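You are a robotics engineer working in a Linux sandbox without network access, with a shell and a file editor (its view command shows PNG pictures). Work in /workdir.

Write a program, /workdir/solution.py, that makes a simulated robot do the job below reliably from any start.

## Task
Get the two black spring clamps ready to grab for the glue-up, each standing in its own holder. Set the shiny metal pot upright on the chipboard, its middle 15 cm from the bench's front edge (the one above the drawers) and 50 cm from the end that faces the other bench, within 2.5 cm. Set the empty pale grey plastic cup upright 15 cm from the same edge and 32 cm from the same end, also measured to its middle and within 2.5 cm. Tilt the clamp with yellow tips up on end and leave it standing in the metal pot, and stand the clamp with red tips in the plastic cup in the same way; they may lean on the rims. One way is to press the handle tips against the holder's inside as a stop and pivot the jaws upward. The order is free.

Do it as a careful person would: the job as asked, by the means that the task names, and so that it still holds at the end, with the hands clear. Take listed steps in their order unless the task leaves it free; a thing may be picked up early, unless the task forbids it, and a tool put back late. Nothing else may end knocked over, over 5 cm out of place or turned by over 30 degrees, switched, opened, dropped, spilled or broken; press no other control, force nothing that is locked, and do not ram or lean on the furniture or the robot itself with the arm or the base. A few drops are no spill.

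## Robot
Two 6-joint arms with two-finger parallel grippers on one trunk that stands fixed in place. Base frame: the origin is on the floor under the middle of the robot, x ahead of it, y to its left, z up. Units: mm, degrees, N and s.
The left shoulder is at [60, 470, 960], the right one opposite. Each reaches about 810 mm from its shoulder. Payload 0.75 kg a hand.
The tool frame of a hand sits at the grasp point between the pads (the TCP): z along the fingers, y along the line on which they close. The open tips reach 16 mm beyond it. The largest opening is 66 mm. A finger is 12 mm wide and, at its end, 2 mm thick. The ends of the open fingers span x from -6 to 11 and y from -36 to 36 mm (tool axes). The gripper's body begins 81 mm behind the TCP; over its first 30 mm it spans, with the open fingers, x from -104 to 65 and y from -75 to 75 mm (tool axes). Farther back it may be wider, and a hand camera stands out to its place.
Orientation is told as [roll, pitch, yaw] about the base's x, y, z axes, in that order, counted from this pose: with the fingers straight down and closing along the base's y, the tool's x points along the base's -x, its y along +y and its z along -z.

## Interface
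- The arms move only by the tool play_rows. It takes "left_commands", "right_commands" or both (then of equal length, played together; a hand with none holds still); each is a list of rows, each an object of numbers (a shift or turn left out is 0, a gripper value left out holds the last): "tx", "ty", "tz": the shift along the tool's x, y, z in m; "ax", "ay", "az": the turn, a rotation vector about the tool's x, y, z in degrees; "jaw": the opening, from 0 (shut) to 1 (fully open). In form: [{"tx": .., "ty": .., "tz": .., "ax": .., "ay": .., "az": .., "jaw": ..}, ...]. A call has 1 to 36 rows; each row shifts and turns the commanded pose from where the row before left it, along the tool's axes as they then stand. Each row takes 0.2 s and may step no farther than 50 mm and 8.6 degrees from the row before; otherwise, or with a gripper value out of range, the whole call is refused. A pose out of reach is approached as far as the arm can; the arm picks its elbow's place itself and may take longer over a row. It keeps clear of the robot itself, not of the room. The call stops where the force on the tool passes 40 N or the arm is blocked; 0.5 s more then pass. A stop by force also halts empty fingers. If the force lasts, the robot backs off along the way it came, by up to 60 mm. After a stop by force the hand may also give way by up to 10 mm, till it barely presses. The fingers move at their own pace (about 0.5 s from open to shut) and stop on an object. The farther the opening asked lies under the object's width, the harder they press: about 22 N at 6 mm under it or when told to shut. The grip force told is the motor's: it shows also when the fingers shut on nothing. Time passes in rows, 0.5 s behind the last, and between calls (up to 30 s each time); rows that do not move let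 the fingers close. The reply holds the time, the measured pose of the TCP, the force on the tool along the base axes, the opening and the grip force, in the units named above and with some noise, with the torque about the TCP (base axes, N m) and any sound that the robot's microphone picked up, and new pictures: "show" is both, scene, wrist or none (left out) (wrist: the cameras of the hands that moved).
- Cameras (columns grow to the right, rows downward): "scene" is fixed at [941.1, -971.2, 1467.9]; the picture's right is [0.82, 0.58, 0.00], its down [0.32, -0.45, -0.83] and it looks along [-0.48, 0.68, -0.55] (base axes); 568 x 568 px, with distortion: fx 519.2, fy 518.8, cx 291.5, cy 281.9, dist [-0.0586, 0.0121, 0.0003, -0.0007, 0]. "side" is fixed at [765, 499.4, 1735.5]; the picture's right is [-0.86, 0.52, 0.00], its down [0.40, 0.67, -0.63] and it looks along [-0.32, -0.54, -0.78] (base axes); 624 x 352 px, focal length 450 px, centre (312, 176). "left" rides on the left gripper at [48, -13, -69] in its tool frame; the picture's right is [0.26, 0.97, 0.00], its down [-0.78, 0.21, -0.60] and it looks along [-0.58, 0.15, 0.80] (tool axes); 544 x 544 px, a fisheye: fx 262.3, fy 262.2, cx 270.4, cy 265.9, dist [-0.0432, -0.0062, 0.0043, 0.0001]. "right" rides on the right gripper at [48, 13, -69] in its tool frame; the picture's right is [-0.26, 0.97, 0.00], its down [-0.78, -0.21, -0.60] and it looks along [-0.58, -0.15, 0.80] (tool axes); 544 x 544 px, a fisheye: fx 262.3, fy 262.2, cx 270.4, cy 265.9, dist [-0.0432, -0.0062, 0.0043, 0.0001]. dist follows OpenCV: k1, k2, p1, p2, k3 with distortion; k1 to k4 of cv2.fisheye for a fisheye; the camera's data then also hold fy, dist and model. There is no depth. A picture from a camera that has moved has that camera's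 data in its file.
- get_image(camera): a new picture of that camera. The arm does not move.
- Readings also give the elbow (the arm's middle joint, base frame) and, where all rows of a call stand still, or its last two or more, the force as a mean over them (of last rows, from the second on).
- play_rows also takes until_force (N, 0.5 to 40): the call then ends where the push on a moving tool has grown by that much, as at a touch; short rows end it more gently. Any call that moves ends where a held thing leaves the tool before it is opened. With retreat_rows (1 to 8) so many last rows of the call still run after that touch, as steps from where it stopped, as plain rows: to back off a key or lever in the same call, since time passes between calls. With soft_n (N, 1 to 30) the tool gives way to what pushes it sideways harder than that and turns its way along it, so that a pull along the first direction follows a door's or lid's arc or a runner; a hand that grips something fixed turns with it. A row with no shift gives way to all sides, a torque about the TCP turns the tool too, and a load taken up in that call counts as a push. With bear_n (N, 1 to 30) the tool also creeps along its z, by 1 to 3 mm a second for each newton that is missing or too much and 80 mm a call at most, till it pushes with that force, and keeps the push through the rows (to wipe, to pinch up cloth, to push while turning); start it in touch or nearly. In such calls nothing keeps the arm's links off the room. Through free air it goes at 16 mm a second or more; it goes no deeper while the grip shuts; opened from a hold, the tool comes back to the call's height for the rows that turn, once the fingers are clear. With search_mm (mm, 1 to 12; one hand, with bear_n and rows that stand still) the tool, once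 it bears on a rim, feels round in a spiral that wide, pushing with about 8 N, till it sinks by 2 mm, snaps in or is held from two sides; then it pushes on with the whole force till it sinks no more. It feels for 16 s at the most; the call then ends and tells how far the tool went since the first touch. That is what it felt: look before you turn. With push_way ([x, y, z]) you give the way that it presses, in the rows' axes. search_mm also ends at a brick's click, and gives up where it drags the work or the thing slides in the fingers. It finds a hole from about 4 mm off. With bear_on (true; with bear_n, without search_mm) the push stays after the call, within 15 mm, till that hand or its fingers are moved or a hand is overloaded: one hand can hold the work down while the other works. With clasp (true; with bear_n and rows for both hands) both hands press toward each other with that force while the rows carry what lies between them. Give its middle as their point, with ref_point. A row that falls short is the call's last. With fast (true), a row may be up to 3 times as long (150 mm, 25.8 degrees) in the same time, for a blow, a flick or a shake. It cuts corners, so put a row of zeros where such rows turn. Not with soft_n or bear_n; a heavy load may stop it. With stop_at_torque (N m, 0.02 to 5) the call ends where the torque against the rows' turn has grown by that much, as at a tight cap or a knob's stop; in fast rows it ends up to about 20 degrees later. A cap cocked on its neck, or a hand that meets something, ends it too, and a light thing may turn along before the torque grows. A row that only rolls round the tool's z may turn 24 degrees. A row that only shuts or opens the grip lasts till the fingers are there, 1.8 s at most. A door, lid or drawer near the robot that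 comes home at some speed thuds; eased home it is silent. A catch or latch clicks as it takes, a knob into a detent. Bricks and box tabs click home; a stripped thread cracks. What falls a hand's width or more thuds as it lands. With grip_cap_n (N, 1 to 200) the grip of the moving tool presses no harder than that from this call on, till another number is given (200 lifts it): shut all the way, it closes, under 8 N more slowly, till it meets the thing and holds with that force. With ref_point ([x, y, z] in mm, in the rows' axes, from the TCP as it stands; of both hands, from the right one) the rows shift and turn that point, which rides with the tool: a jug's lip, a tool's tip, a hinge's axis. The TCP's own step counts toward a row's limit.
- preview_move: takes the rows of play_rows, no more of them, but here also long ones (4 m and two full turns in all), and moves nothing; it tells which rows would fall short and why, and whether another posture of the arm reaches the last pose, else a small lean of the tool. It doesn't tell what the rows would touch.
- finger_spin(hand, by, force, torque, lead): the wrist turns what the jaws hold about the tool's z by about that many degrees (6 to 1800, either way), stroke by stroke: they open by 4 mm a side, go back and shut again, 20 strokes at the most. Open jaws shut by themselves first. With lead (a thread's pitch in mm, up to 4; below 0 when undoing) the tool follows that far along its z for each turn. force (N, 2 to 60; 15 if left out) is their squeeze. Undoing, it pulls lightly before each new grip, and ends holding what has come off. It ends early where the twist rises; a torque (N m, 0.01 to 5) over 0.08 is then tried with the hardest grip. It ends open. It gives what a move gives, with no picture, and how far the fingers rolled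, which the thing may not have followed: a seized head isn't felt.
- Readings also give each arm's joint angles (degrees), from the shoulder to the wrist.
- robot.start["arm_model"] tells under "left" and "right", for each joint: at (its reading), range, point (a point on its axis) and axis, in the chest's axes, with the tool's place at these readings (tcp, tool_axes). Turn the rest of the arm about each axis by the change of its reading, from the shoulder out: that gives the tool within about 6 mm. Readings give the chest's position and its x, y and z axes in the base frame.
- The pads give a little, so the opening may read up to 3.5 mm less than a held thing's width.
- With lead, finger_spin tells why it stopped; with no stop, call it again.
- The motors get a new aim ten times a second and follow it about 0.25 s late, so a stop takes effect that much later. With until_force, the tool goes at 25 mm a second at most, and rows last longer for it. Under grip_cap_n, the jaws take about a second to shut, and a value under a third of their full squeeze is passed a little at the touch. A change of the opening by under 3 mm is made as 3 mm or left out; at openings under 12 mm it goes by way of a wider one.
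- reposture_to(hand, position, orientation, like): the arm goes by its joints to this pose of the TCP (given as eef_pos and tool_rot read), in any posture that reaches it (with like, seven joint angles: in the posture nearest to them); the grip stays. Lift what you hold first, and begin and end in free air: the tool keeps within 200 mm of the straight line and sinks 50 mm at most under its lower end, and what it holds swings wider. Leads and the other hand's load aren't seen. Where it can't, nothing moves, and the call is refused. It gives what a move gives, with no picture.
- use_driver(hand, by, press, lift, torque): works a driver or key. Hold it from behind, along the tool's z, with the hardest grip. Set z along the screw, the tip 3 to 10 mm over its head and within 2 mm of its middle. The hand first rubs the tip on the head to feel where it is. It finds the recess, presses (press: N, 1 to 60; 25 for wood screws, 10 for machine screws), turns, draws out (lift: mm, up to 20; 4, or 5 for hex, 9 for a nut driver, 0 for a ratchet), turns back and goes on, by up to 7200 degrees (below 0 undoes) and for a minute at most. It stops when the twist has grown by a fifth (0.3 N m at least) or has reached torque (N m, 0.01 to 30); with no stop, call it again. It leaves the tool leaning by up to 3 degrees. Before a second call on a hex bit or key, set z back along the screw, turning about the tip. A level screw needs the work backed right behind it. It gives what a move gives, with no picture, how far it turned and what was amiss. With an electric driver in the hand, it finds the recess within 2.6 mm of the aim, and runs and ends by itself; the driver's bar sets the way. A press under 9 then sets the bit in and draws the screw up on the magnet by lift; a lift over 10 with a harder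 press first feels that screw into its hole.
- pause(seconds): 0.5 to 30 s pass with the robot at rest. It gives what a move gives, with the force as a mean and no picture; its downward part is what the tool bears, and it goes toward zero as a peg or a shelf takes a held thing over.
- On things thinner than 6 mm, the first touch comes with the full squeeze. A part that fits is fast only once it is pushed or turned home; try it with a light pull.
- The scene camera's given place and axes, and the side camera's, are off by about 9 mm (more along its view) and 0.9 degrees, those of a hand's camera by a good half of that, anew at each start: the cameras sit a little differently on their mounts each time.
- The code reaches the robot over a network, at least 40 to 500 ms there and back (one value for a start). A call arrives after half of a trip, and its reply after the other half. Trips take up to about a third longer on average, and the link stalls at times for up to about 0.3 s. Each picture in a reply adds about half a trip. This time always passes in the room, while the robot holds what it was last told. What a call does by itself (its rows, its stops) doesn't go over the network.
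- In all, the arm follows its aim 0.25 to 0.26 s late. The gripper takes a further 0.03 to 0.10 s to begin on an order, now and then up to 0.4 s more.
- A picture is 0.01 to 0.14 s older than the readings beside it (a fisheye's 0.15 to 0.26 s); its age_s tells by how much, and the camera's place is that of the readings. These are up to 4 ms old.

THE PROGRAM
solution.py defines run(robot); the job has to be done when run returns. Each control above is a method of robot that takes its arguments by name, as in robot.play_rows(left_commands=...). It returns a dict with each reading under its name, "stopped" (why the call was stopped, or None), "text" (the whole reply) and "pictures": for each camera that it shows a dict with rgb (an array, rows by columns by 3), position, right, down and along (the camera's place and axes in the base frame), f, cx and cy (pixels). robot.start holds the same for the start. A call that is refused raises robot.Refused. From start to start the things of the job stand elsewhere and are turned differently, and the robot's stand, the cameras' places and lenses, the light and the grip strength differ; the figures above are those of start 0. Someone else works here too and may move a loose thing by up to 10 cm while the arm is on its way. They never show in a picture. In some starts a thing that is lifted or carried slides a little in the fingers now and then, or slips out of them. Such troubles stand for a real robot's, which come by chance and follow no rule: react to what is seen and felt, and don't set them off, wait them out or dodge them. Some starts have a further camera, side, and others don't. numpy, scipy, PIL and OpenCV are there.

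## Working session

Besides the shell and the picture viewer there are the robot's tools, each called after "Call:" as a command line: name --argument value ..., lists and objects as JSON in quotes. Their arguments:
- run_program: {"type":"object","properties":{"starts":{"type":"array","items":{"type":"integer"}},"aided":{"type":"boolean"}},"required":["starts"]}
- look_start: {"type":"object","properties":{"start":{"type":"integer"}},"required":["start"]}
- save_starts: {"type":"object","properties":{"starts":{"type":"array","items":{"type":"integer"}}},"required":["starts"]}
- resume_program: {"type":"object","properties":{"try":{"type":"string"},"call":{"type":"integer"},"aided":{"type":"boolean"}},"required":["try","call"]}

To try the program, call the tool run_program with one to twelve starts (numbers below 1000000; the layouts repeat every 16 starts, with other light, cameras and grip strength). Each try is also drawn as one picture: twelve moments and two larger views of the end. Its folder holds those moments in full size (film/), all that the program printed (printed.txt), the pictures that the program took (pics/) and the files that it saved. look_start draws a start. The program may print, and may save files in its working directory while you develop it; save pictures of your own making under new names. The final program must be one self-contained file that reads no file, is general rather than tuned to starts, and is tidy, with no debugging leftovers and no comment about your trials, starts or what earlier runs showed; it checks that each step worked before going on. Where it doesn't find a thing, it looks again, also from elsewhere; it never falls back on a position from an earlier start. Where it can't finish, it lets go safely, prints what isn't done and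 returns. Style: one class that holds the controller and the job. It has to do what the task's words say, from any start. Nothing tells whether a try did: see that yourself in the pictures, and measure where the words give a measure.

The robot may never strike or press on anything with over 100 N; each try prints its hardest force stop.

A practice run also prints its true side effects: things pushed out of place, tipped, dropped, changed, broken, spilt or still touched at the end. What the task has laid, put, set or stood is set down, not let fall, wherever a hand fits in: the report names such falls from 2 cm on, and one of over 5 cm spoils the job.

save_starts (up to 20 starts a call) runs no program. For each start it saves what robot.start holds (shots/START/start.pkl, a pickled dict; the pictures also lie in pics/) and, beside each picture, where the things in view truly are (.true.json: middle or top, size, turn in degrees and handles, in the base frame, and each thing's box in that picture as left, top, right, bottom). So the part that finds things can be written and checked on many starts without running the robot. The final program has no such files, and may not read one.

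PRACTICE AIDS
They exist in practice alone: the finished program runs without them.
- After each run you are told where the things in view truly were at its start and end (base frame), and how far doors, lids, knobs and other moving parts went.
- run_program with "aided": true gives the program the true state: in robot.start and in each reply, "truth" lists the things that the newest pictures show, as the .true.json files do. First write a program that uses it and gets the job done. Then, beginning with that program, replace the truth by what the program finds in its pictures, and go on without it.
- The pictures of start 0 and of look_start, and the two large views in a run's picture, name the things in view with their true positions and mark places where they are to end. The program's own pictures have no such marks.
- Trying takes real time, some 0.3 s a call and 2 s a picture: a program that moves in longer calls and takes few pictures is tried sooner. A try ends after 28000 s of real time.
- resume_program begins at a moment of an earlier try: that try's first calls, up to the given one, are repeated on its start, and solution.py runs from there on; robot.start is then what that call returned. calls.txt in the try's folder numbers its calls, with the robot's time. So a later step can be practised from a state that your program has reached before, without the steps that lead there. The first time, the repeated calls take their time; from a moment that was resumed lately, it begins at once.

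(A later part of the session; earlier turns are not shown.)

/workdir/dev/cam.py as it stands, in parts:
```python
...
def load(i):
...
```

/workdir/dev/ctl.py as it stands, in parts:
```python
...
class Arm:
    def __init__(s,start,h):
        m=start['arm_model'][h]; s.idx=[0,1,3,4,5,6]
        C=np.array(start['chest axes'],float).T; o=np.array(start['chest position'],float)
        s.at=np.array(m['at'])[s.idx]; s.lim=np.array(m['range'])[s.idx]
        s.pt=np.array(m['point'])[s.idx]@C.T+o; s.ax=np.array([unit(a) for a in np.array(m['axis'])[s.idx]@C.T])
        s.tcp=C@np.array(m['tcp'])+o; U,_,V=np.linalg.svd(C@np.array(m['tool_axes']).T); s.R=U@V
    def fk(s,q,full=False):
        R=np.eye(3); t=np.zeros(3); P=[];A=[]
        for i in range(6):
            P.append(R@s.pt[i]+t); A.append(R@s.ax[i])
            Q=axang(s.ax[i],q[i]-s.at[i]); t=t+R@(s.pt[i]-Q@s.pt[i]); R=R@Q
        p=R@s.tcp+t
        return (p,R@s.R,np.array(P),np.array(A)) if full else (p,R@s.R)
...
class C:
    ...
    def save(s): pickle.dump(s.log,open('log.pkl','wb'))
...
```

View /tmp/a.png

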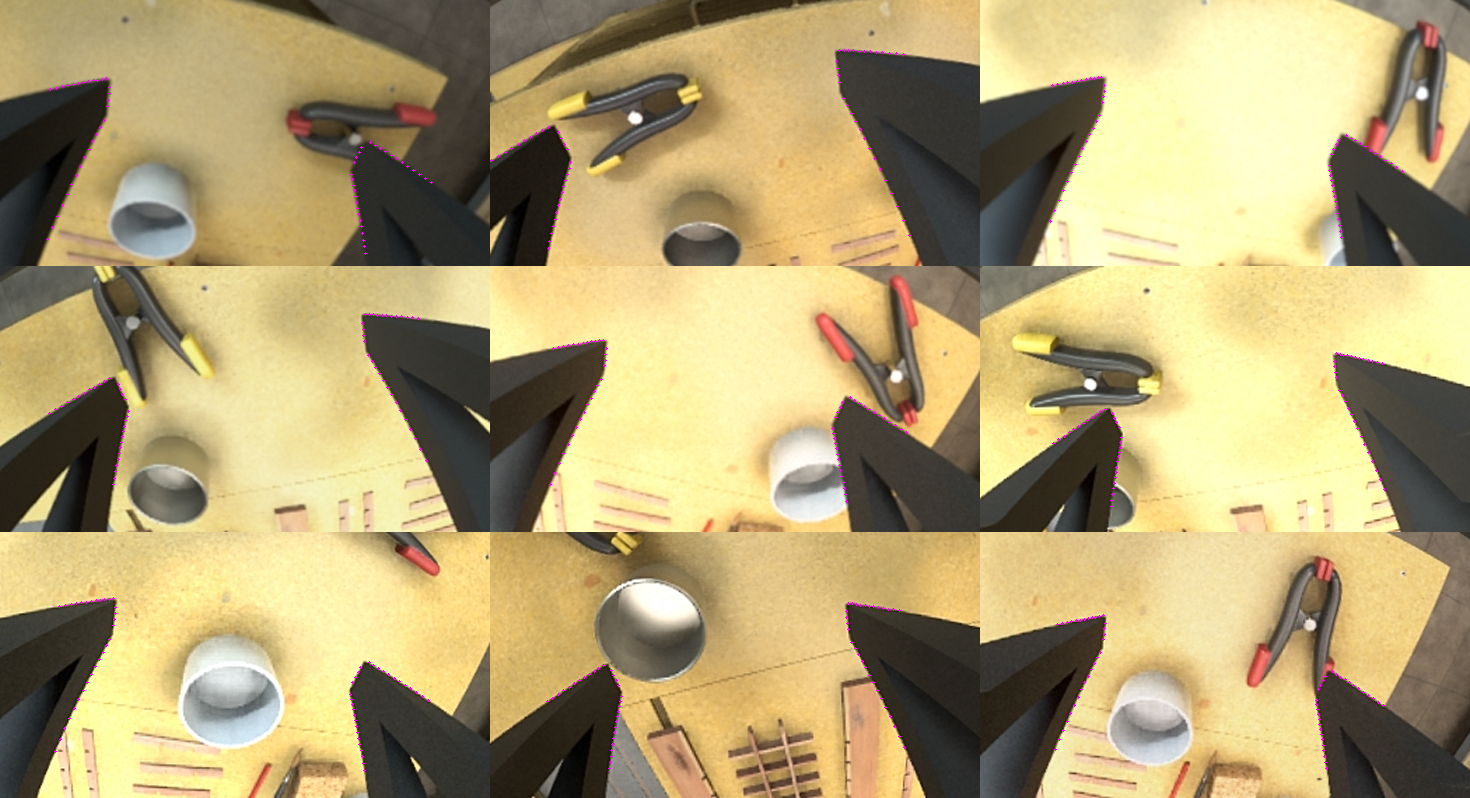

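```bash
mkdir -p /workdir/src; cd /workdir; cat > src/10_geom.py <<'E'
"""Set a pot and a cup at their places on the bench and stand a spring clamp in each.

The arms' readings are too rough for this, so the chipboard's grain serves as the reference: a
survey maps it, and each later picture of a hand's camera is matched to that map, which tells
where the hand truly is. Things are found by their outlines. Units are mm and degrees.
"""
from types import SimpleNamespace

import cv2
import numpy as np
from scipy.ndimage import map_coordinates
from scipy.spatial.transform import Rotation

UP = np.array([0.0, 0.0, 1.0])
BENCH_Z = 860.0


# ---------------------------------------------------------------------------------- geometry

def unit(v):
    v = np.asarray(v, float)
    return v / np.maximum(np.linalg.norm(v, axis=-1, keepdims=True), 1e-12)


def turn(vector):
    """The rotation matrix of a rotation vector in degrees."""
    return cv2.Rodrigues(np.radians(np.asarray(vector, float)))[0]


def turn_vector(matrix):
    return np.degrees(Rotation.from_matrix(matrix).as_rotvec())


def angle_between(a, b):
    return np.degrees(np.arccos(np.clip(unit(a) @ unit(b), -1, 1)))


def level(degrees):
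    """The level unit vector with that heading."""
    return np.array([np.cos(np.radians(degrees)), np.sin(np.radians(degrees)), 0.0])


def heading(v):
    return np.degrees(np.arctan2(v[1], v[0]))


def at_height(p, z):
    return np.array([p[0], p[1], z], float)


def pose(position, rotation):
    matrix = np.eye(4)
    matrix[:3, :3], matrix[:3, 3] = rotation, position
    return matrix


def tool_axes(roll_pitch_yaw):
    return Rotation.from_euler('xyz', roll_pitch_yaw, degrees=True).as_matrix() @ np.diag([-1.0, 1, -1])


def nearest_rotation(matrix):
    u, _, v = np.linalg.svd(np.asarray(matrix, float))
    return u @ v


def transform(frame, points):
    return np.asarray(points, float) @ frame[:3, :3].T + frame[:3, 3]


def nudged(frame, change):
    """The frame shifted by change[:3] and turned about its origin by change[3:], in base axes."""
    return pose(frame[:3, 3] + change[:3], turn(change[3:]) @ frame[:3, :3])


def shifted(frame, shift):
    return pose(frame[:3, 3] + shift, frame[:3, :3])


def difference(goal, frame):
    """The change that nudges frame to goal."""
    return np.r_[goal[:3, 3] - frame[:3, 3], turn_vector(goal[:3, :3] @ frame[:3, :3].T)]


def jacobian(function, x, step=1e-3):
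    value = function(x)
    return value, np.stack([(function(x + step * e) - value) / step for e in np.eye(len(x))], -1)


def robust_fit(residuals, x, sigma, scale, rounds=4):
    """Gauss-Newton on residuals in pixels, heeding outliers little; x has a prior of 0 +- sigma."""
    prior = 1 / np.asarray(sigma, float) ** 2
    for _ in range(rounds):
        r, j = jacobian(residuals, x)
        weighted = j / (1 + (r[:, None] / scale) ** 2) ** 2
        x = x - np.linalg.solve(weighted.T @ j + np.diag(prior), weighted.T @ r + prior * x)
    return x


E
cat > src/20_view.py <<'E'
# ----------------------------------------------------------------------------------- cameras

def make_view(name, picture):
    """A picture with its lens and its camera's frame; `given` keeps the frame as it was told."""
    axes = nearest_rotation(np.transpose([picture['right'], picture['down'], picture['along']]))
    frame = pose(picture['position'], axes)
    rgb = np.asarray(picture['rgb'], np.float32)
    view = SimpleNamespace(
        name=name, rgb=rgb, frame=frame, given=frame, fisheye=picture.get('model') == 'fisheye',
        focal=np.array([picture['f'], picture.get('fy', picture['f'])], float),
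        centre=np.array([picture['cx'], picture['cy']], float),
        dist=np.array(picture.get('dist', np.zeros(5)), float), clear=np.ones(rgb.shape[:2], np.uint8))
    if view.fisheye:
        rows, columns = np.indices(rgb.shape[:2])
        view.clear[np.hypot(columns - view.centre[0], rows - view.centre[1]) > 1.02 * view.focal[0]] = 0
    return view


def project(view, points, frame=None):
    frame = view.frame if frame is None else frame
    x, y, z = np.moveaxis((points - frame[:3, 3]) @ frame[:3, :3], -1, 0)
    k = view.dist
    if view.fisheye:
        radius = np.maximum(np.hypot(x, y), 1e-9)
        theta = np.minimum(np.arctan2(radius, z), 1.6)
        scale = theta * np.polyval([k[3], k[2], k[1], k[0], 1], theta * theta) / radius
        x, y = x * scale, y * scale
    else:
        z = np.maximum(z, np.hypot(x, y) / 1.5 + 1e-9)
        x, y = x / z, y / z
        r2 = x * x + y * y
        scale = np.polyval([k[4], k[1], k[0], 1], r2)
        x, y = (x * scale + 2 * k[2] * x * y + k[3] * (r2 + 2 * x * x),
                y * scale + 2 * k[3] * x * y + k[2] * (r2 + 2 * y * y))
    return np.stack([x, y], -1) * view.focal + view.centre


def sample(image, pixels, order=1):
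    return map_coordinates(image, [pixels[..., 1], pixels[..., 0]], order=order, mode='constant')


def blur(image, sigma):
    return cv2.GaussianBlur(image, (0, 0), sigma)


def ramp(values, low, high):
    return np.clip((values - low) / (high - low), 0, 1)


def find_edges(image, pixels, normals, reach):
    """Search along each normal for the steepest fall of the image; gives the offsets and falls."""
    offsets = np.arange(-reach - 1, reach + 1.01, 0.5)
    profile = sample(image, pixels[:, None] + offsets[:, None] * normals[:, None])
    fall = profile[:, :-4] - profile[:, 4:]
    best = np.clip(fall.argmax(1), 1, fall.shape[1] - 2)
    before, peak, after = (fall[np.arange(len(best)), best + i] for i in (-1, 0, 1))
    fine = 0.25 * (before - after) / np.minimum(before - 2 * peak + after, -1e-6)
    return offsets[best + 2] + np.clip(fine, -0.5, 0.5), peak * (peak >= np.maximum(before, after))


# ----------------------------------------------------------------------------- the bench's map

MAP_CORNER = np.array([120.0, -760.0])
MAP_SIZE = (600, 1320)


def map_points(z, step=1):
    """The points of the map's grid on a level plane: rows run along x, columns along y."""
    rows, columns = np.mgrid[0:MAP_SIZE[0]:step, 0:MAP_SIZE[1]:step]
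    return np.stack([rows + MAP_CORNER[0], columns + MAP_CORNER[1], np.full(rows.shape, z)], -1)


def overhead(view, images, z, step=1):
    """The images of a view laid on a level plane, and for each point how finely it is seen."""
    points = map_points(z, 4)
    rays = points - view.frame[:3, 3]
    detail = view.focal[0] * np.maximum(-rays[..., 2], 0) / (rays * rays).sum(-1)
    coarse = np.dstack([project(view, points), detail]).astype(np.float32)
    rows, columns = np.mgrid[0:MAP_SIZE[0]:step, 0:MAP_SIZE[1]:step].astype(np.float32) / 4
    fine = cv2.remap(coarse, columns, rows, cv2.INTER_LINEAR, borderMode=cv2.BORDER_REPLICATE)
    laid = [cv2.remap(image.astype(np.float32), fine[..., 0], fine[..., 1], cv2.INTER_LINEAR)
            for image in [*images, view.clear]]
    return (*laid[:-1], fine[..., 2] * (laid[-1] > 0.99))


def chipboard(view):
    """Which pixels have the chipboard's colour."""
    red, green, blue = np.moveaxis(blur(view.rgb, 1.0), -1, 0)
    return (red > 70) & (green > 0.68 * red) & (blue < 0.9 * green) & (blue > 0.2 * green)


def grain(view):
    """The chipboard's grain as seen from above, in even contrast, and the weight of each point."""
    board = cv2.erode(chipboard(view).astype(np.uint8), np.ones((7, 7), np.uint8))
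    shade, board, detail = overhead(view, [np.log(view.rgb[..., 2] + view.rgb[..., 1] / 2 + 10), board], BENCH_Z)
    valid = ((board > 0.99) & (detail > 0.08)).astype(np.float32)

    def mean(image, sigma):
        return blur(image * valid, sigma) / (blur(valid, sigma) + 1e-4)

    band = mean(shade, 1) - mean(shade, 4)
    return valid * band / (np.sqrt(mean(band * band, 8)) + 0.002), valid * np.minimum(detail, 1.5) ** 2


def match_grain(first, second, reach, step=28, half=22):
    """Points of the bench in one map of grain, and where they lie in another."""
    (a, weight_a), (b, weight_b) = first, second
    cover = cv2.blur((weight_a > 0).astype(np.float32), (2 * half,) * 2) * \
        cv2.blur((weight_b > 0).astype(np.float32), (2 * half,) * 2)
    b = np.pad(b, reach)
    pairs = []
    for i, j in half + step * np.argwhere(cover[half:-half:step, half:-half:step] > 0.5):
        score = cv2.matchTemplate(b[i - half:i + half + 2 * reach, j - half:j + half + 2 * reach],
                                  a[i - half:i + half, j - half:j + half], cv2.TM_CCORR)
        p, q = np.unravel_index(score.argmax(), score.shape)
        peak = score[p, q]
        if peak < 0.15 * cover[i, j] * (2 * half) ** 2 or not (0 < p < 2 * reach and 0 < q < 2 * reach):
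            continue
        fine = [0.5 * (low - high) / min(low - 2 * peak + high, -1e-6)
                for low, high in ((score[p - 1, q], score[p + 1, q]), (score[p, q - 1], score[p, q + 1]))]
        score[max(p - 3, 0):p + 4, max(q - 3, 0):q + 4] = 0
        if score.max() < 0.8 * peak:
            pairs.append([[i, j], [i + p + fine[0] - reach, j + q + fine[1] - reach]])
    pairs = np.reshape(pairs, (-1, 2, 2)) + MAP_CORNER - 0.5
    return np.concatenate([pairs, np.full((len(pairs), 2, 1), BENCH_Z)], -1).transpose(1, 0, 2)


def bearings(frame, points):
    return unit(points - frame[:3, 3]) @ frame[:3, :3]


def on_bench(frame, directions):
    rays = directions @ frame[:3, :3].T
    return frame[:3, 3] + rays * (BENCH_Z - frame[2, 3]) / rays[:, 2:]


def adjust_views(views):
    """Move the views' frames, as little as need be, till they agree on the grain.

    Gives for each view how many matches bear it out."""
    sigma = np.concatenate([[9, 9, 9, 3, 3, 3] if v.fisheye else [6, 6, 6, 0.6, 0.6, 0.6] for v in views])
    x = np.concatenate([difference(v.frame, v.given) for v in views])
    support = np.zeros(len(views))
    for reach, scales in ((50, (30, 15, 8, 4, 2, 2)), (12, (3, 1.5, 1)), (5, (1, 1))):
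        grains = [grain(view) for view in views]
        links = []
        for i, j in zip(*np.triu_indices(len(views), 1)):
            here, there = match_grain(grains[i], grains[j], reach, step=40)
            if len(here) >= 4:
                links.append((i, j, bearings(views[i].frame, here), bearings(views[j].frame, there)))
        for scale in scales:
            matrix, gradient, support = np.diag(1.0 / sigma ** 2), x / sigma ** 2, np.zeros(len(views))
            for i, j, seen_i, seen_j in links:
                def misses(change):
                    a, b = nudged(views[i].given, change[:6]), nudged(views[j].given, change[6:])
                    return np.c_[(bearings(a, on_bench(b, seen_j)) - seen_i) * views[i].focal[0],
                                 (bearings(b, on_bench(a, seen_i)) - seen_j) * views[j].focal[0]] / 2

                index = np.r_[6 * i:6 * i + 6, 6 * j:6 * j + 6]
                r, slope = jacobian(misses, x[index])
                miss = np.linalg.norm(r, axis=1)
                weighted = slope / (1 + (miss[:, None, None] / scale) ** 2) ** 2
                matrix[np.ix_(index, index)] += np.einsum('nki,nkj->ij', weighted, slope)
                gradient[index] += np.einsum('nki,nk->i', weighted, r)
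                support[[i, j]] += (miss < 1).sum()
            x = x - np.linalg.solve(matrix, gradient)
        for view, change in zip(views, x.reshape(-1, 6)):
            view.frame = nudged(view.given, change)
    return support


def register(view, bench_map):
    """Correct a view's frame by the map of the grain. Tells whether that succeeded."""
    guess, x = view.frame, np.zeros(6)
    for reach, scales in ((36, (20, 10, 5, 2)), (8, (3, 1)), (4, (1,))):
        here, there = match_grain(grain(view), bench_map, reach, step=20)
        seen = bearings(view.frame, here)

        def misses(change):
            return (bearings(nudged(guess, change), there) - seen).ravel() * view.focal[0]

        for scale in scales:
            x = robust_fit(misses, x, [10, 10, 10, 3, 3, 3], scale, rounds=3)
        view.frame = nudged(guess, x)
    good = np.linalg.norm(misses(x).reshape(-1, 3), axis=1) < 1.2
    view.stat = (int(good.sum()), len(good), x.round(1))
    if good.sum() < 12 or good.mean() < 0.6:
        view.frame = guess
        return False
    return True


def merge_grain(bench_map, view):
    (old, old_weight), (new, weight) = bench_map, grain(view)
    return (old * old_weight + new * weight) / (old_weight + weight + 1e-6), old_weight + weight


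# ----------------------------------------------------------------------------------- fingers

# The outlines of the right hand's open fingers as its camera sees them, in the tool's frame.
# The left hand is its mirror image.
FINGERS = np.array([[[14.6, 40.3, -4.2], [9.3, 33.2, 17.4], [-0.8, 33, 16.9], [-4.9, 33, -24.5]],
                    [[-6.5, -33, -10.3], [-0.8, -33, 16.9], [9.3, -33.2, 17.4], [14.9, -41.1, -6.8]]])
OPENING = 66.0


def finger_outlines(hand, opening):
    outlines = FINGERS - np.array([1, -1])[:, None, None] * [0, (OPENING - opening) / 2, 0]
    return outlines if hand == 'right' else outlines[::-1, ::-1] * [1, -1, 1]


def fit_mount(views, nominal, opening):
    """Where a hand's camera truly sits in the tool's frame, from the fingers in its pictures."""
    view = views[0]
    darkness = -blur(np.mean([v.rgb[..., 0] for v in views], 0), 0.8)
    outlines = finger_outlines(view.name, opening)
    starts, spans = outlines[:, :-1].reshape(-1, 3), np.diff(outlines, axis=1).reshape(-1, 3)
    counts = (np.linalg.norm(spans, axis=1) / 2.2).astype(int)
    along = np.repeat(spans, counts, 0)
    points = np.repeat(starts, counts, 0) + along * np.concatenate([np.linspace(0.12, 0.88, n) for n in counts])[:, None]

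    def outline(change):
        frame = nudged(nominal, change)
        pixels = project(view, points, frame)
        tangents = unit(project(view, points + 0.01 * along, frame) - pixels)
        return pixels, tangents[:, ::-1] * [-1, 1]

    shifts = np.mgrid[-56:57:2, -40:41:2].reshape(2, -1).T[:, None, ::-1]
    best = (-np.inf, None)
    for depth in range(-20, 21, 2):
        pixels, normals = outline(np.r_[nominal[:3, 2] * depth, 0, 0, 0])
        fall = sample(darkness, pixels + shifts - 3 * normals, 0) - sample(darkness, pixels + shifts + 3 * normals, 0)
        score = np.clip(fall, -50, 80).sum(1)
        if score.max() > best[0]:
            best = score.max(), pixels + shifts[score.argmax()]
    sigma = [6, 6, 6, 0.4, 0.4, 0.4]
    x = robust_fit(lambda change: (outline(change)[0] - best[1]).ravel(), np.zeros(6), sigma, 100)
    for reach in (6, 4, 2, 2):
        pixels, normals = outline(x)
        offsets, falls = find_edges(darkness, pixels, normals, reach)
        edges = pixels + offsets[:, None] * normals

        def misses(change):
            return ((outline(change)[0] - edges) * normals).sum(1) * (falls > 12) * 2

        x = robust_fit(misses, x, sigma, reach)
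    found = (falls > 12) & (np.abs(misses(x)) < 2)
    return nudged(nominal, x) if found.mean() > 0.6 else None


def mask_fingers(view, mount, opening):
    """Mark as not clear what the fingers hide in a hand's picture."""
    for outline in finger_outlines(view.name, opening):
        if outline[0, 0] < outline[-1, 0]:
            outline = outline[::-1]
        top, tip, corner, heel = project(view, outline, mount)
        outward = np.sign(outline[0, 1])
        knuckle = project(view, outline[0] + [18, 22 * outward, -22], mount)
        far = [corner + 600 * unit(heel - corner), [272 + 600 * outward, 900], knuckle + 600 * unit(knuckle - top)]
        polygon = np.int32([knuckle, top, tip, corner, heel, *far])
        cv2.fillPoly(view.clear, [polygon], 0)
        cv2.polylines(view.clear, [polygon], True, 0, 8)


E
cat > dev/lib.py <<'E'
import glob,pickle,sys,time
exec(''.join(open(f).read() for f in sorted(glob.glob('/workdir/src/[1-8]*.py'))))
from PIL import Image
def show(ims,cols=3,path='/tmp/a.png',size=None):
    ims=[np.clip(i,0,255).astype(np.uint8) for i in ims]; ims=[np.dstack([i]*3) if i.ndim==2 else i for i in ims]
    if size: ims=[cv2.resize(i,(size,int(size*i.shape[0]/i.shape[1])),interpolation=cv2.INTER_AREA if i.shape[1]>size else cv2.INTER_CUBIC) for i in ims]
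    H=max(i.shape[0] for i in ims); W=max(i.shape[1] for i in ims); out=np.zeros((H*((len(ims)-1)//cols+1),W*min(cols,len(ims)),3),np.uint8)
    for k,i in enumerate(ims): out[k//cols*H:k//cols*H+i.shape[0],k%cols*W:k%cols*W+i.shape[1]]=i
    Image.fromarray(out).save(path)
def read_pose(L,h): return pose(L[h+'_eef_pos'],tool_axes(L[h+'_tool_rot']))
np.set_printoptions(suppress=True,linewidth=200)
E
export OMP_NUM_THREADS=1 OPENBLAS_NUM_THREADS=1; cat > /tmp/h.py <<'E'
import sys; sys.path.insert(0,'dev')
from lib import *
L=pickle.load(open('runs/003_start3/log.pkl','rb'))
V=[]
for i,l in enumerate(L):
    for c,p in l['pictures'].items():
        if c=='scene' and i>0: continue
        v=make_view(c,p); v.i=i; V.append(v)
        if c in('left','right'): v.read=read_pose(l,c); v.q=np.array(l[c+'_joint angles'])[[0,1,3,4,5,6]]; v.F=l[c+'_wrist_force']
M={}
for h in('left','right'):
    vs=[v for v in V if v.name==h]; nom=np.linalg.inv(vs[-1].read)@vs[-1].given; t=time.time()
    M[h]=fit_mount(vs,nom,66); print(h,nom[:3,3].round(1),difference(M[h],nom).round(2),difference(fit_mount(vs[:1],nom,66),nom).round(2),time.time()-t)
    for v in vs: mask_fingers(v,M[h],66); v.given=v.frame=v.read@M[h]
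S=[v for v in V if v.i in(0,13,17,18,24)]; t=time.time()
print(adjust_views(S),time.time()-t)
bm=(np.zeros(MAP_SIZE,np.float32),)*2
for v in S: bm=merge_grain(bm,v)
for v in V:
    if v.fisheye:
        t=time.time(); f=v.frame; ok=register(v,bm); v.true=v.frame@np.linalg.inv(M[v.name]); print(v.i,v.name,ok,v.stat[:2],difference(v.true,v.read).round(1),round(time.time()-t,1))
        bm=merge_grain(bm,v)
pickle.dump((V,M),open('/tmp/V3.pkl','wb'))
show([V[1].rgb*(.5+.5*V[1].clear[...,None])+[0,0,80]*(1-V[1].clear[...,None]),V[2].rgb*(.5+.5*V[2].clear[...,None])+[0,0,80]*(1-V[2].clear[...,None]),128+50*bm[0][:544,300:844]])
E
python3 /tmp/h.py
```

```text
left [ 48.4 -12.3 -69.3] [-3.66 -0.17  3.65 -0.58 -0.44 -0.66] [-3.65 -0.14  3.64 -0.55 -0.45 -0.67] 0.2690088748931885
right [ 49.2  13.  -69.8] [-2.12 -1.09  0.64 -0.45 -0.24  0.61] [-2.09 -1.12  0.64 -0.47 -0.26  0.6 ] 0.26106953620910645
[450. 405. 287. 530. 156. 188. 236. 364.] 3.5555074214935303
0 right True (538, 540) [-4.5 -1.3  0.7  1.3  0.2 -0.5] 0.5
0 left True (421, 421) [ 0.1  5.1 -0.8  2.6  1.9 -2.9] 0.5
1 left True (153, 158) [-1.3  2.9  3.   0.1  2.6 -3.2] 0.3
2 left True (162, 165) [-0.   5.6 -0.3  2.8  1.6 -2.8] 0.3
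3 left True (122, 123) [ 5.4  6.7  0.4  4.2 -0.1 -1.3] 0.3
4 left True (217, 223) [ 1.   3.9  4.5  2.4  2.9 -2.1] 0.4
5 left True (190, 192) [-4.2  0.1 -0.4  0.4  1.  -3.9] 0.3
6 left True (175, 178) [-4.8  1.7 -0.9  0.3  0.9 -3.7] 0.3
7 left True (122, 124) [ 0.6  6.2  1.4  2.8  1.9 -2.2] 0.3
8 left True (268, 269) [-0.7  2.7  3.7  2.3  2.9 -2.3] 0.4
9 left True (218, 221) [-3.5  2.5 -2.3  2.5  1.1 -2.9] 0.5
10 left True (139, 141) [-5.7  1.4  0.4  1.2  1.7 -3.2] 0.3
11 left True (221, 222) [ 1.8  2.1  6.   2.3  3.6 -1.5] 0.4
12 left True (230, 232) [-3.5 -3.2  2.9 -1.4  0.1 -3.6] 0.4
13 left True (228, 229) [-1.7  4.7 -0.6  2.3  2.2 -2.9] 0.4
14 left True (154, 158) [ 1.2  6.3 -2.3  4.   1.7 -1.4] 0.4
15 left True (319, 326) [-4.   1.2 -1.5  0.5  1.  -3.8] 0.5
17 left True (394, 394) [-2.4  2.7  0.3  2.   2.5 -3. ] 0.5
18 right True (341, 344) [-3.5 -1.3 -0.5  0.9  0.  -0.9] 0.5
19 right True (194, 202) [-4.2 -1.   0.8  1.3  0.1 -0.8] 0.4
20 right True (156, 161) [-5.7 -1.3  0.7  1.5  0.4 -0.6] 0.3
21 right True (348, 352) [-2.4 -2.5  1.1  0.7 -0.1 -1.2] 0.5
22 right True (273, 277) [-5.1 -1.  -1.   1.2  0.1 -0.7] 0.5
24 right True (458, 467) [-4.3 -1.2  0.9  1.3  0.4 -0.5] 0.6
```

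View /tmp/a.png

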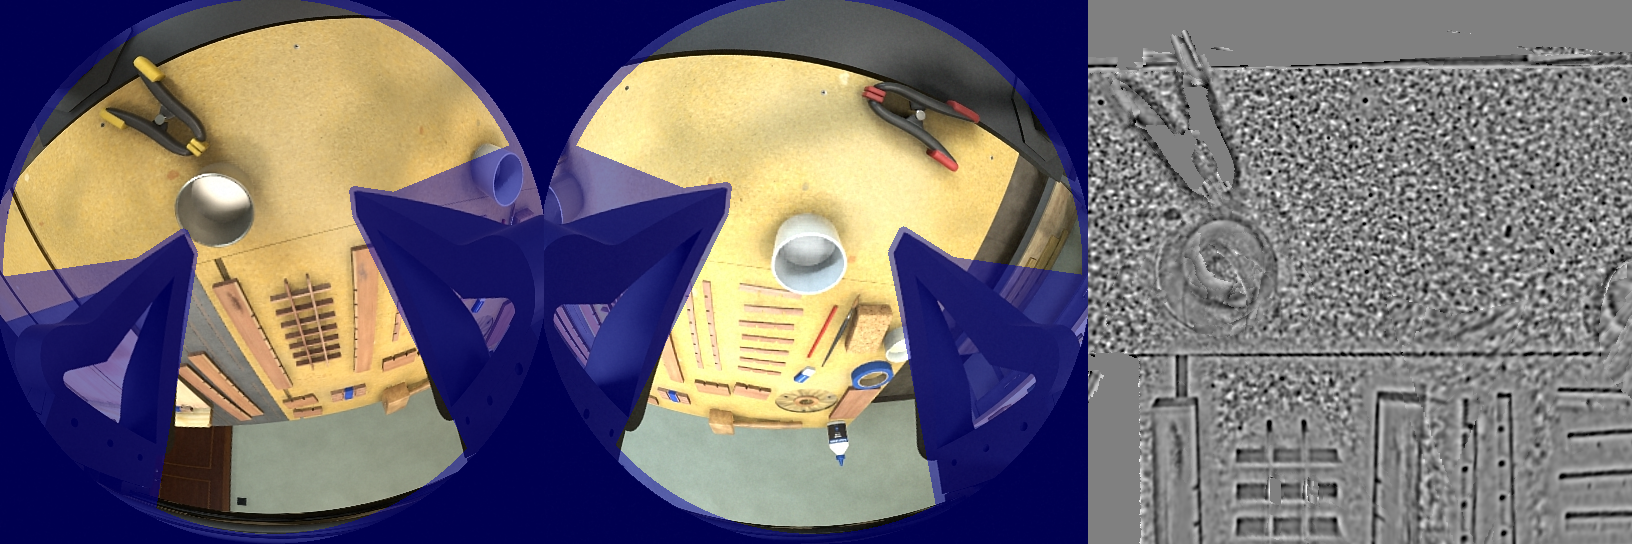

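```bash
cd /workdir; sed -i 's/\[18, 22 \* outward, -22\]/[9, 22 * outward, -22]/' src/20_view.py; cat > /tmp/h.py <<'E'
import sys; sys.path.insert(0,'dev')
from lib import *
from ctl import Arm
L=pickle.load(open('runs/003_start3/log.pkl','rb')); V,M=pickle.load(open('/tmp/V3.pkl','rb'))
A=Arm(L[0],'left'); vs=[v for v in V if v.name=='left']
for v in vs:
    p,R,P,Ax=A.fk(v.q,True); v.J=np.r_[np.radians(np.cross(Ax,p-P)).T,Ax.T]; e=difference(v.true,v.read)
    # gravity torque proxies
    masses=[(P[2]*.5+P[1]*.5,.8,1),(P[2]*.6+P[4]*.4,.8,2),(P[4]*.6+p*.4-R[:,0]*10,1.0,5)]
    tau=np.array([sum(m*9.8e-3*np.cross(c-P[j],-UP)@Ax[j] for c,m,k in masses if k>=j) for j in range(6)]); v.tau=tau; v.e=e
    print(v.q.round(0),difference(pose(p,R),v.read).round(1)[:3],np.linalg.solve(v.J,e).round(2),tau.round(2))
W=np.array([1,1,1,3,3,3.])
for name,feat in (('const',lambda v:v.J),('const+gauge',lambda v:np.c_[v.J,np.eye(6)]),('+sag',lambda v:np.c_[v.J,np.eye(6),v.J*v.tau]),('+sign',lambda v:np.c_[v.J,np.eye(6),v.J*v.tau,v.J*np.tanh(v.tau/.1)]),('cart',lambda v:np.eye(6))):
    out=[]
    for k in range(len(vs)):
        X=np.vstack([feat(v)*W[:,None] for i,v in enumerate(vs) if i!=k]); y=np.concatenate([v.e*W for i,v in enumerate(vs) if i!=k])
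        c=np.linalg.solve(X.T@X+.1*np.eye(X.shape[1]),X.T@y); out.append(feat(vs[k])@c-vs[k].e)
    print(name,np.std(out,0).round(2),c.round(1))
E
python3 /tmp/h.py
```

```text
[ 61.  28.  42.   0. 112.  61.] [-0.5  0.1  0.1] [-0.47  2.2  -3.51  0.41  4.5  -3.26] [ 0.    7.79  3.66  0.08  0.04 -0.  ]
[ 47.  11. 103.  22.  89.  42.] [ 0.2  0.2 -0.3] [-0.37  1.24 -1.43  0.29  3.35 -3.04] [ 0.    5.81  3.32 -0.21 -0.24 -0.  ]
[ 66.  -4. 120.   0.  65.  66.] [-0.  -0.4  0.2] [-0.62  1.11 -1.19  0.36  3.31 -3.6 ] [ 0.    4.38  3.52  0.08  0.03 -0.  ]
[ 87.  -7. 127. -29.  62. 101.] [0.  0.1 0. ] [-0.96  0.89 -1.02  0.54  2.98 -4.12] [ 0.    3.9   3.37  0.36 -0.08 -0.  ]
[69. 20. 92. -3. 99. 66.] [-0.4 -0.6 -0.1] [-0.52  1.2  -1.68  0.2   3.65 -3.33] [ 0.    6.67  3.25  0.12 -0.36 -0.05]
[ 42. -18. 139.  38.  51.  22.] [-0.1 -0.2  0.3] [-0.38  1.32 -1.06  0.21  2.96 -3.31] [ 0.    2.82  3.55 -0.27  0.09  0.05]
[ 43.  -7. 124.  34.  55.  94.] [ 0.1 -0.   0.2] [-0.37  0.79 -0.66  0.43  2.77 -3.32] [ 0.    4.04  3.6  -0.25  0.04  0.  ]
[ 70.  14.  96. -10.  81. 142.] [-0.2  0.2  0.1] [-0.56  0.76 -1.06  0.36  3.06 -3.45] [ 0.    6.27  3.43  0.18 -0.22  0.  ]
[60. 13. 98. -5. 98. -9.] [-0.3  0.1  0.2] [-0.17  1.41 -1.68  0.01  3.52 -3.1 ] [ 0.    6.04  3.33  0.05 -0.29 -0.  ]
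[ 51. -22. 139.   6.  50. -22.] [-0.  -0.3  0.5] [ 0.29  1.18 -0.96 -0.31  2.66 -2.24] [ 0.    2.47  3.76 -0.09  0.27 -0.  ]
[ 38.  -6. 121.  12.  64. -97.] [-0.5 -0.2  0.2] [ 0.38  0.66 -0.84 -0.14  2.75 -2.27] [ 0.    4.16  3.5  -0.21 -0.01 -0.  ]
[ 68.  34.  76.  -3. 118.  59.] [0.3 0.  0.5] [-0.5   1.47 -2.08  0.09  3.94 -3.29] [ 0.    7.78  3.1   0.11 -0.54 -0.06]
[ 26. -14. 144.  59.  60.  -3.] [-0.1  0.   0.3] [ 0.08  1.34 -1.1   0.12  2.62 -2.88] [ 0.    2.83  3.09 -0.41 -0.23  0.07]
[50. 25. 72.  1. 82. 50.] [ 0.2  0.1 -0.2] [-0.32  1.38 -2.14  0.3   3.95 -3.23] [0.   7.84 3.92 0.07 0.07 0.  ]
[ 62.  17.  92. -25.  62.  72.] [0.3 0.2 0. ] [-0.49  1.23 -1.83  0.88  3.74 -4.06] [ 0.    6.97  3.85  0.35  0.12 -0.  ]
[35. 15. 93. 34. 65. 25.] [-0.3 -0.2 -0. ] [-0.21  1.17 -1.5   0.06  3.38 -2.71] [ 0.    6.81  3.9  -0.32  0.12  0.05]
[45. -8. 92.  0. 96. 45.] [-0.3 -0.1 -0.4] [-0.26  1.46 -1.57  0.35  3.35 -3.14] [0.   4.26 3.92 0.06 0.06 0.  ]
const [1.09 1.03 1.34 0.17 0.22 0.12] [-0.3  1.  -1.1  0.2  3.1 -3.1]
const+gauge [0.65 0.68 0.49 0.17 0.2  0.11] [-0.4  0.2 -0.1  0.3  2.7 -3.1  2.5 -3.6  0.1  0.3  0.2 -0.1]
+sag [0.68 0.65 0.47 0.19 0.2  0.07] [-0.4 -0.   0.   0.3  2.7 -3.1  2.8 -4.   0.1  0.3  0.1 -0.2  0.   0.  -0.   0.3  0.1 -0.8]
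+sign [0.68 0.67 0.47 0.18 0.21 0.06] [-0.4  0.   0.   0.3  2.7 -3.1  2.9 -3.9  0.2  0.3  0.1 -0.1  0.   0.  -0.   0.6 -0.  -0.   0.   0.   0.  -0.1  0.  -0.2]
cart [2.94 2.64 2.49 1.52 1.03 0.86] [-1.2  3.1  0.8  1.8  1.7 -2.7]
```

```bash
cd /workdir; cat > /tmp/h.py <<'E'
import sys; sys.path.insert(0,'dev')
from lib import *
V,M=pickle.load(open('/tmp/V3.pkl','rb')); D={v.i:v for v in V if v.name=='left'}
F=pose([210.5,187,873],turn([0,0,-95.5])); ims=[]
def cut(v,o,ax,ay):
    a,b=np.meshgrid(np.arange(-100,80,.25),np.arange(-55,55,.25))
    P=transform(F,np.array(o)+a[...,None]*ax+b[...,None]*ay); uv=project(v,P).astype(np.float32)
    im=cv2.remap(v.rgb,uv,None,cv2.INTER_CUBIC)
    im[20::40,::3]=[0,0,255]; im[::3,::40]=[0,0,255]; im[220,:]=[0,255,0]; im[:,400]=[0,255,0]; return im
X,Y,Z=np.eye(3)
show([cut(D[1],[0,0,0],X,Y),cut(D[6],[0,0,0],X,Y),cut(D[8],[0,0,0],X,Y),cut(D[3],[0,-35,0],X,-Z)],cols=2)
for i in (1,6,8,3): print(transform(np.linalg.inv(F),D[i].frame[:3,3]).round())
E
python3 /tmp/h.py
```

```text
[ 10.   9. 159.]
[ 14.  35. 164.]
[-25.   5. 168.]
[  18. -111.   99.]
```

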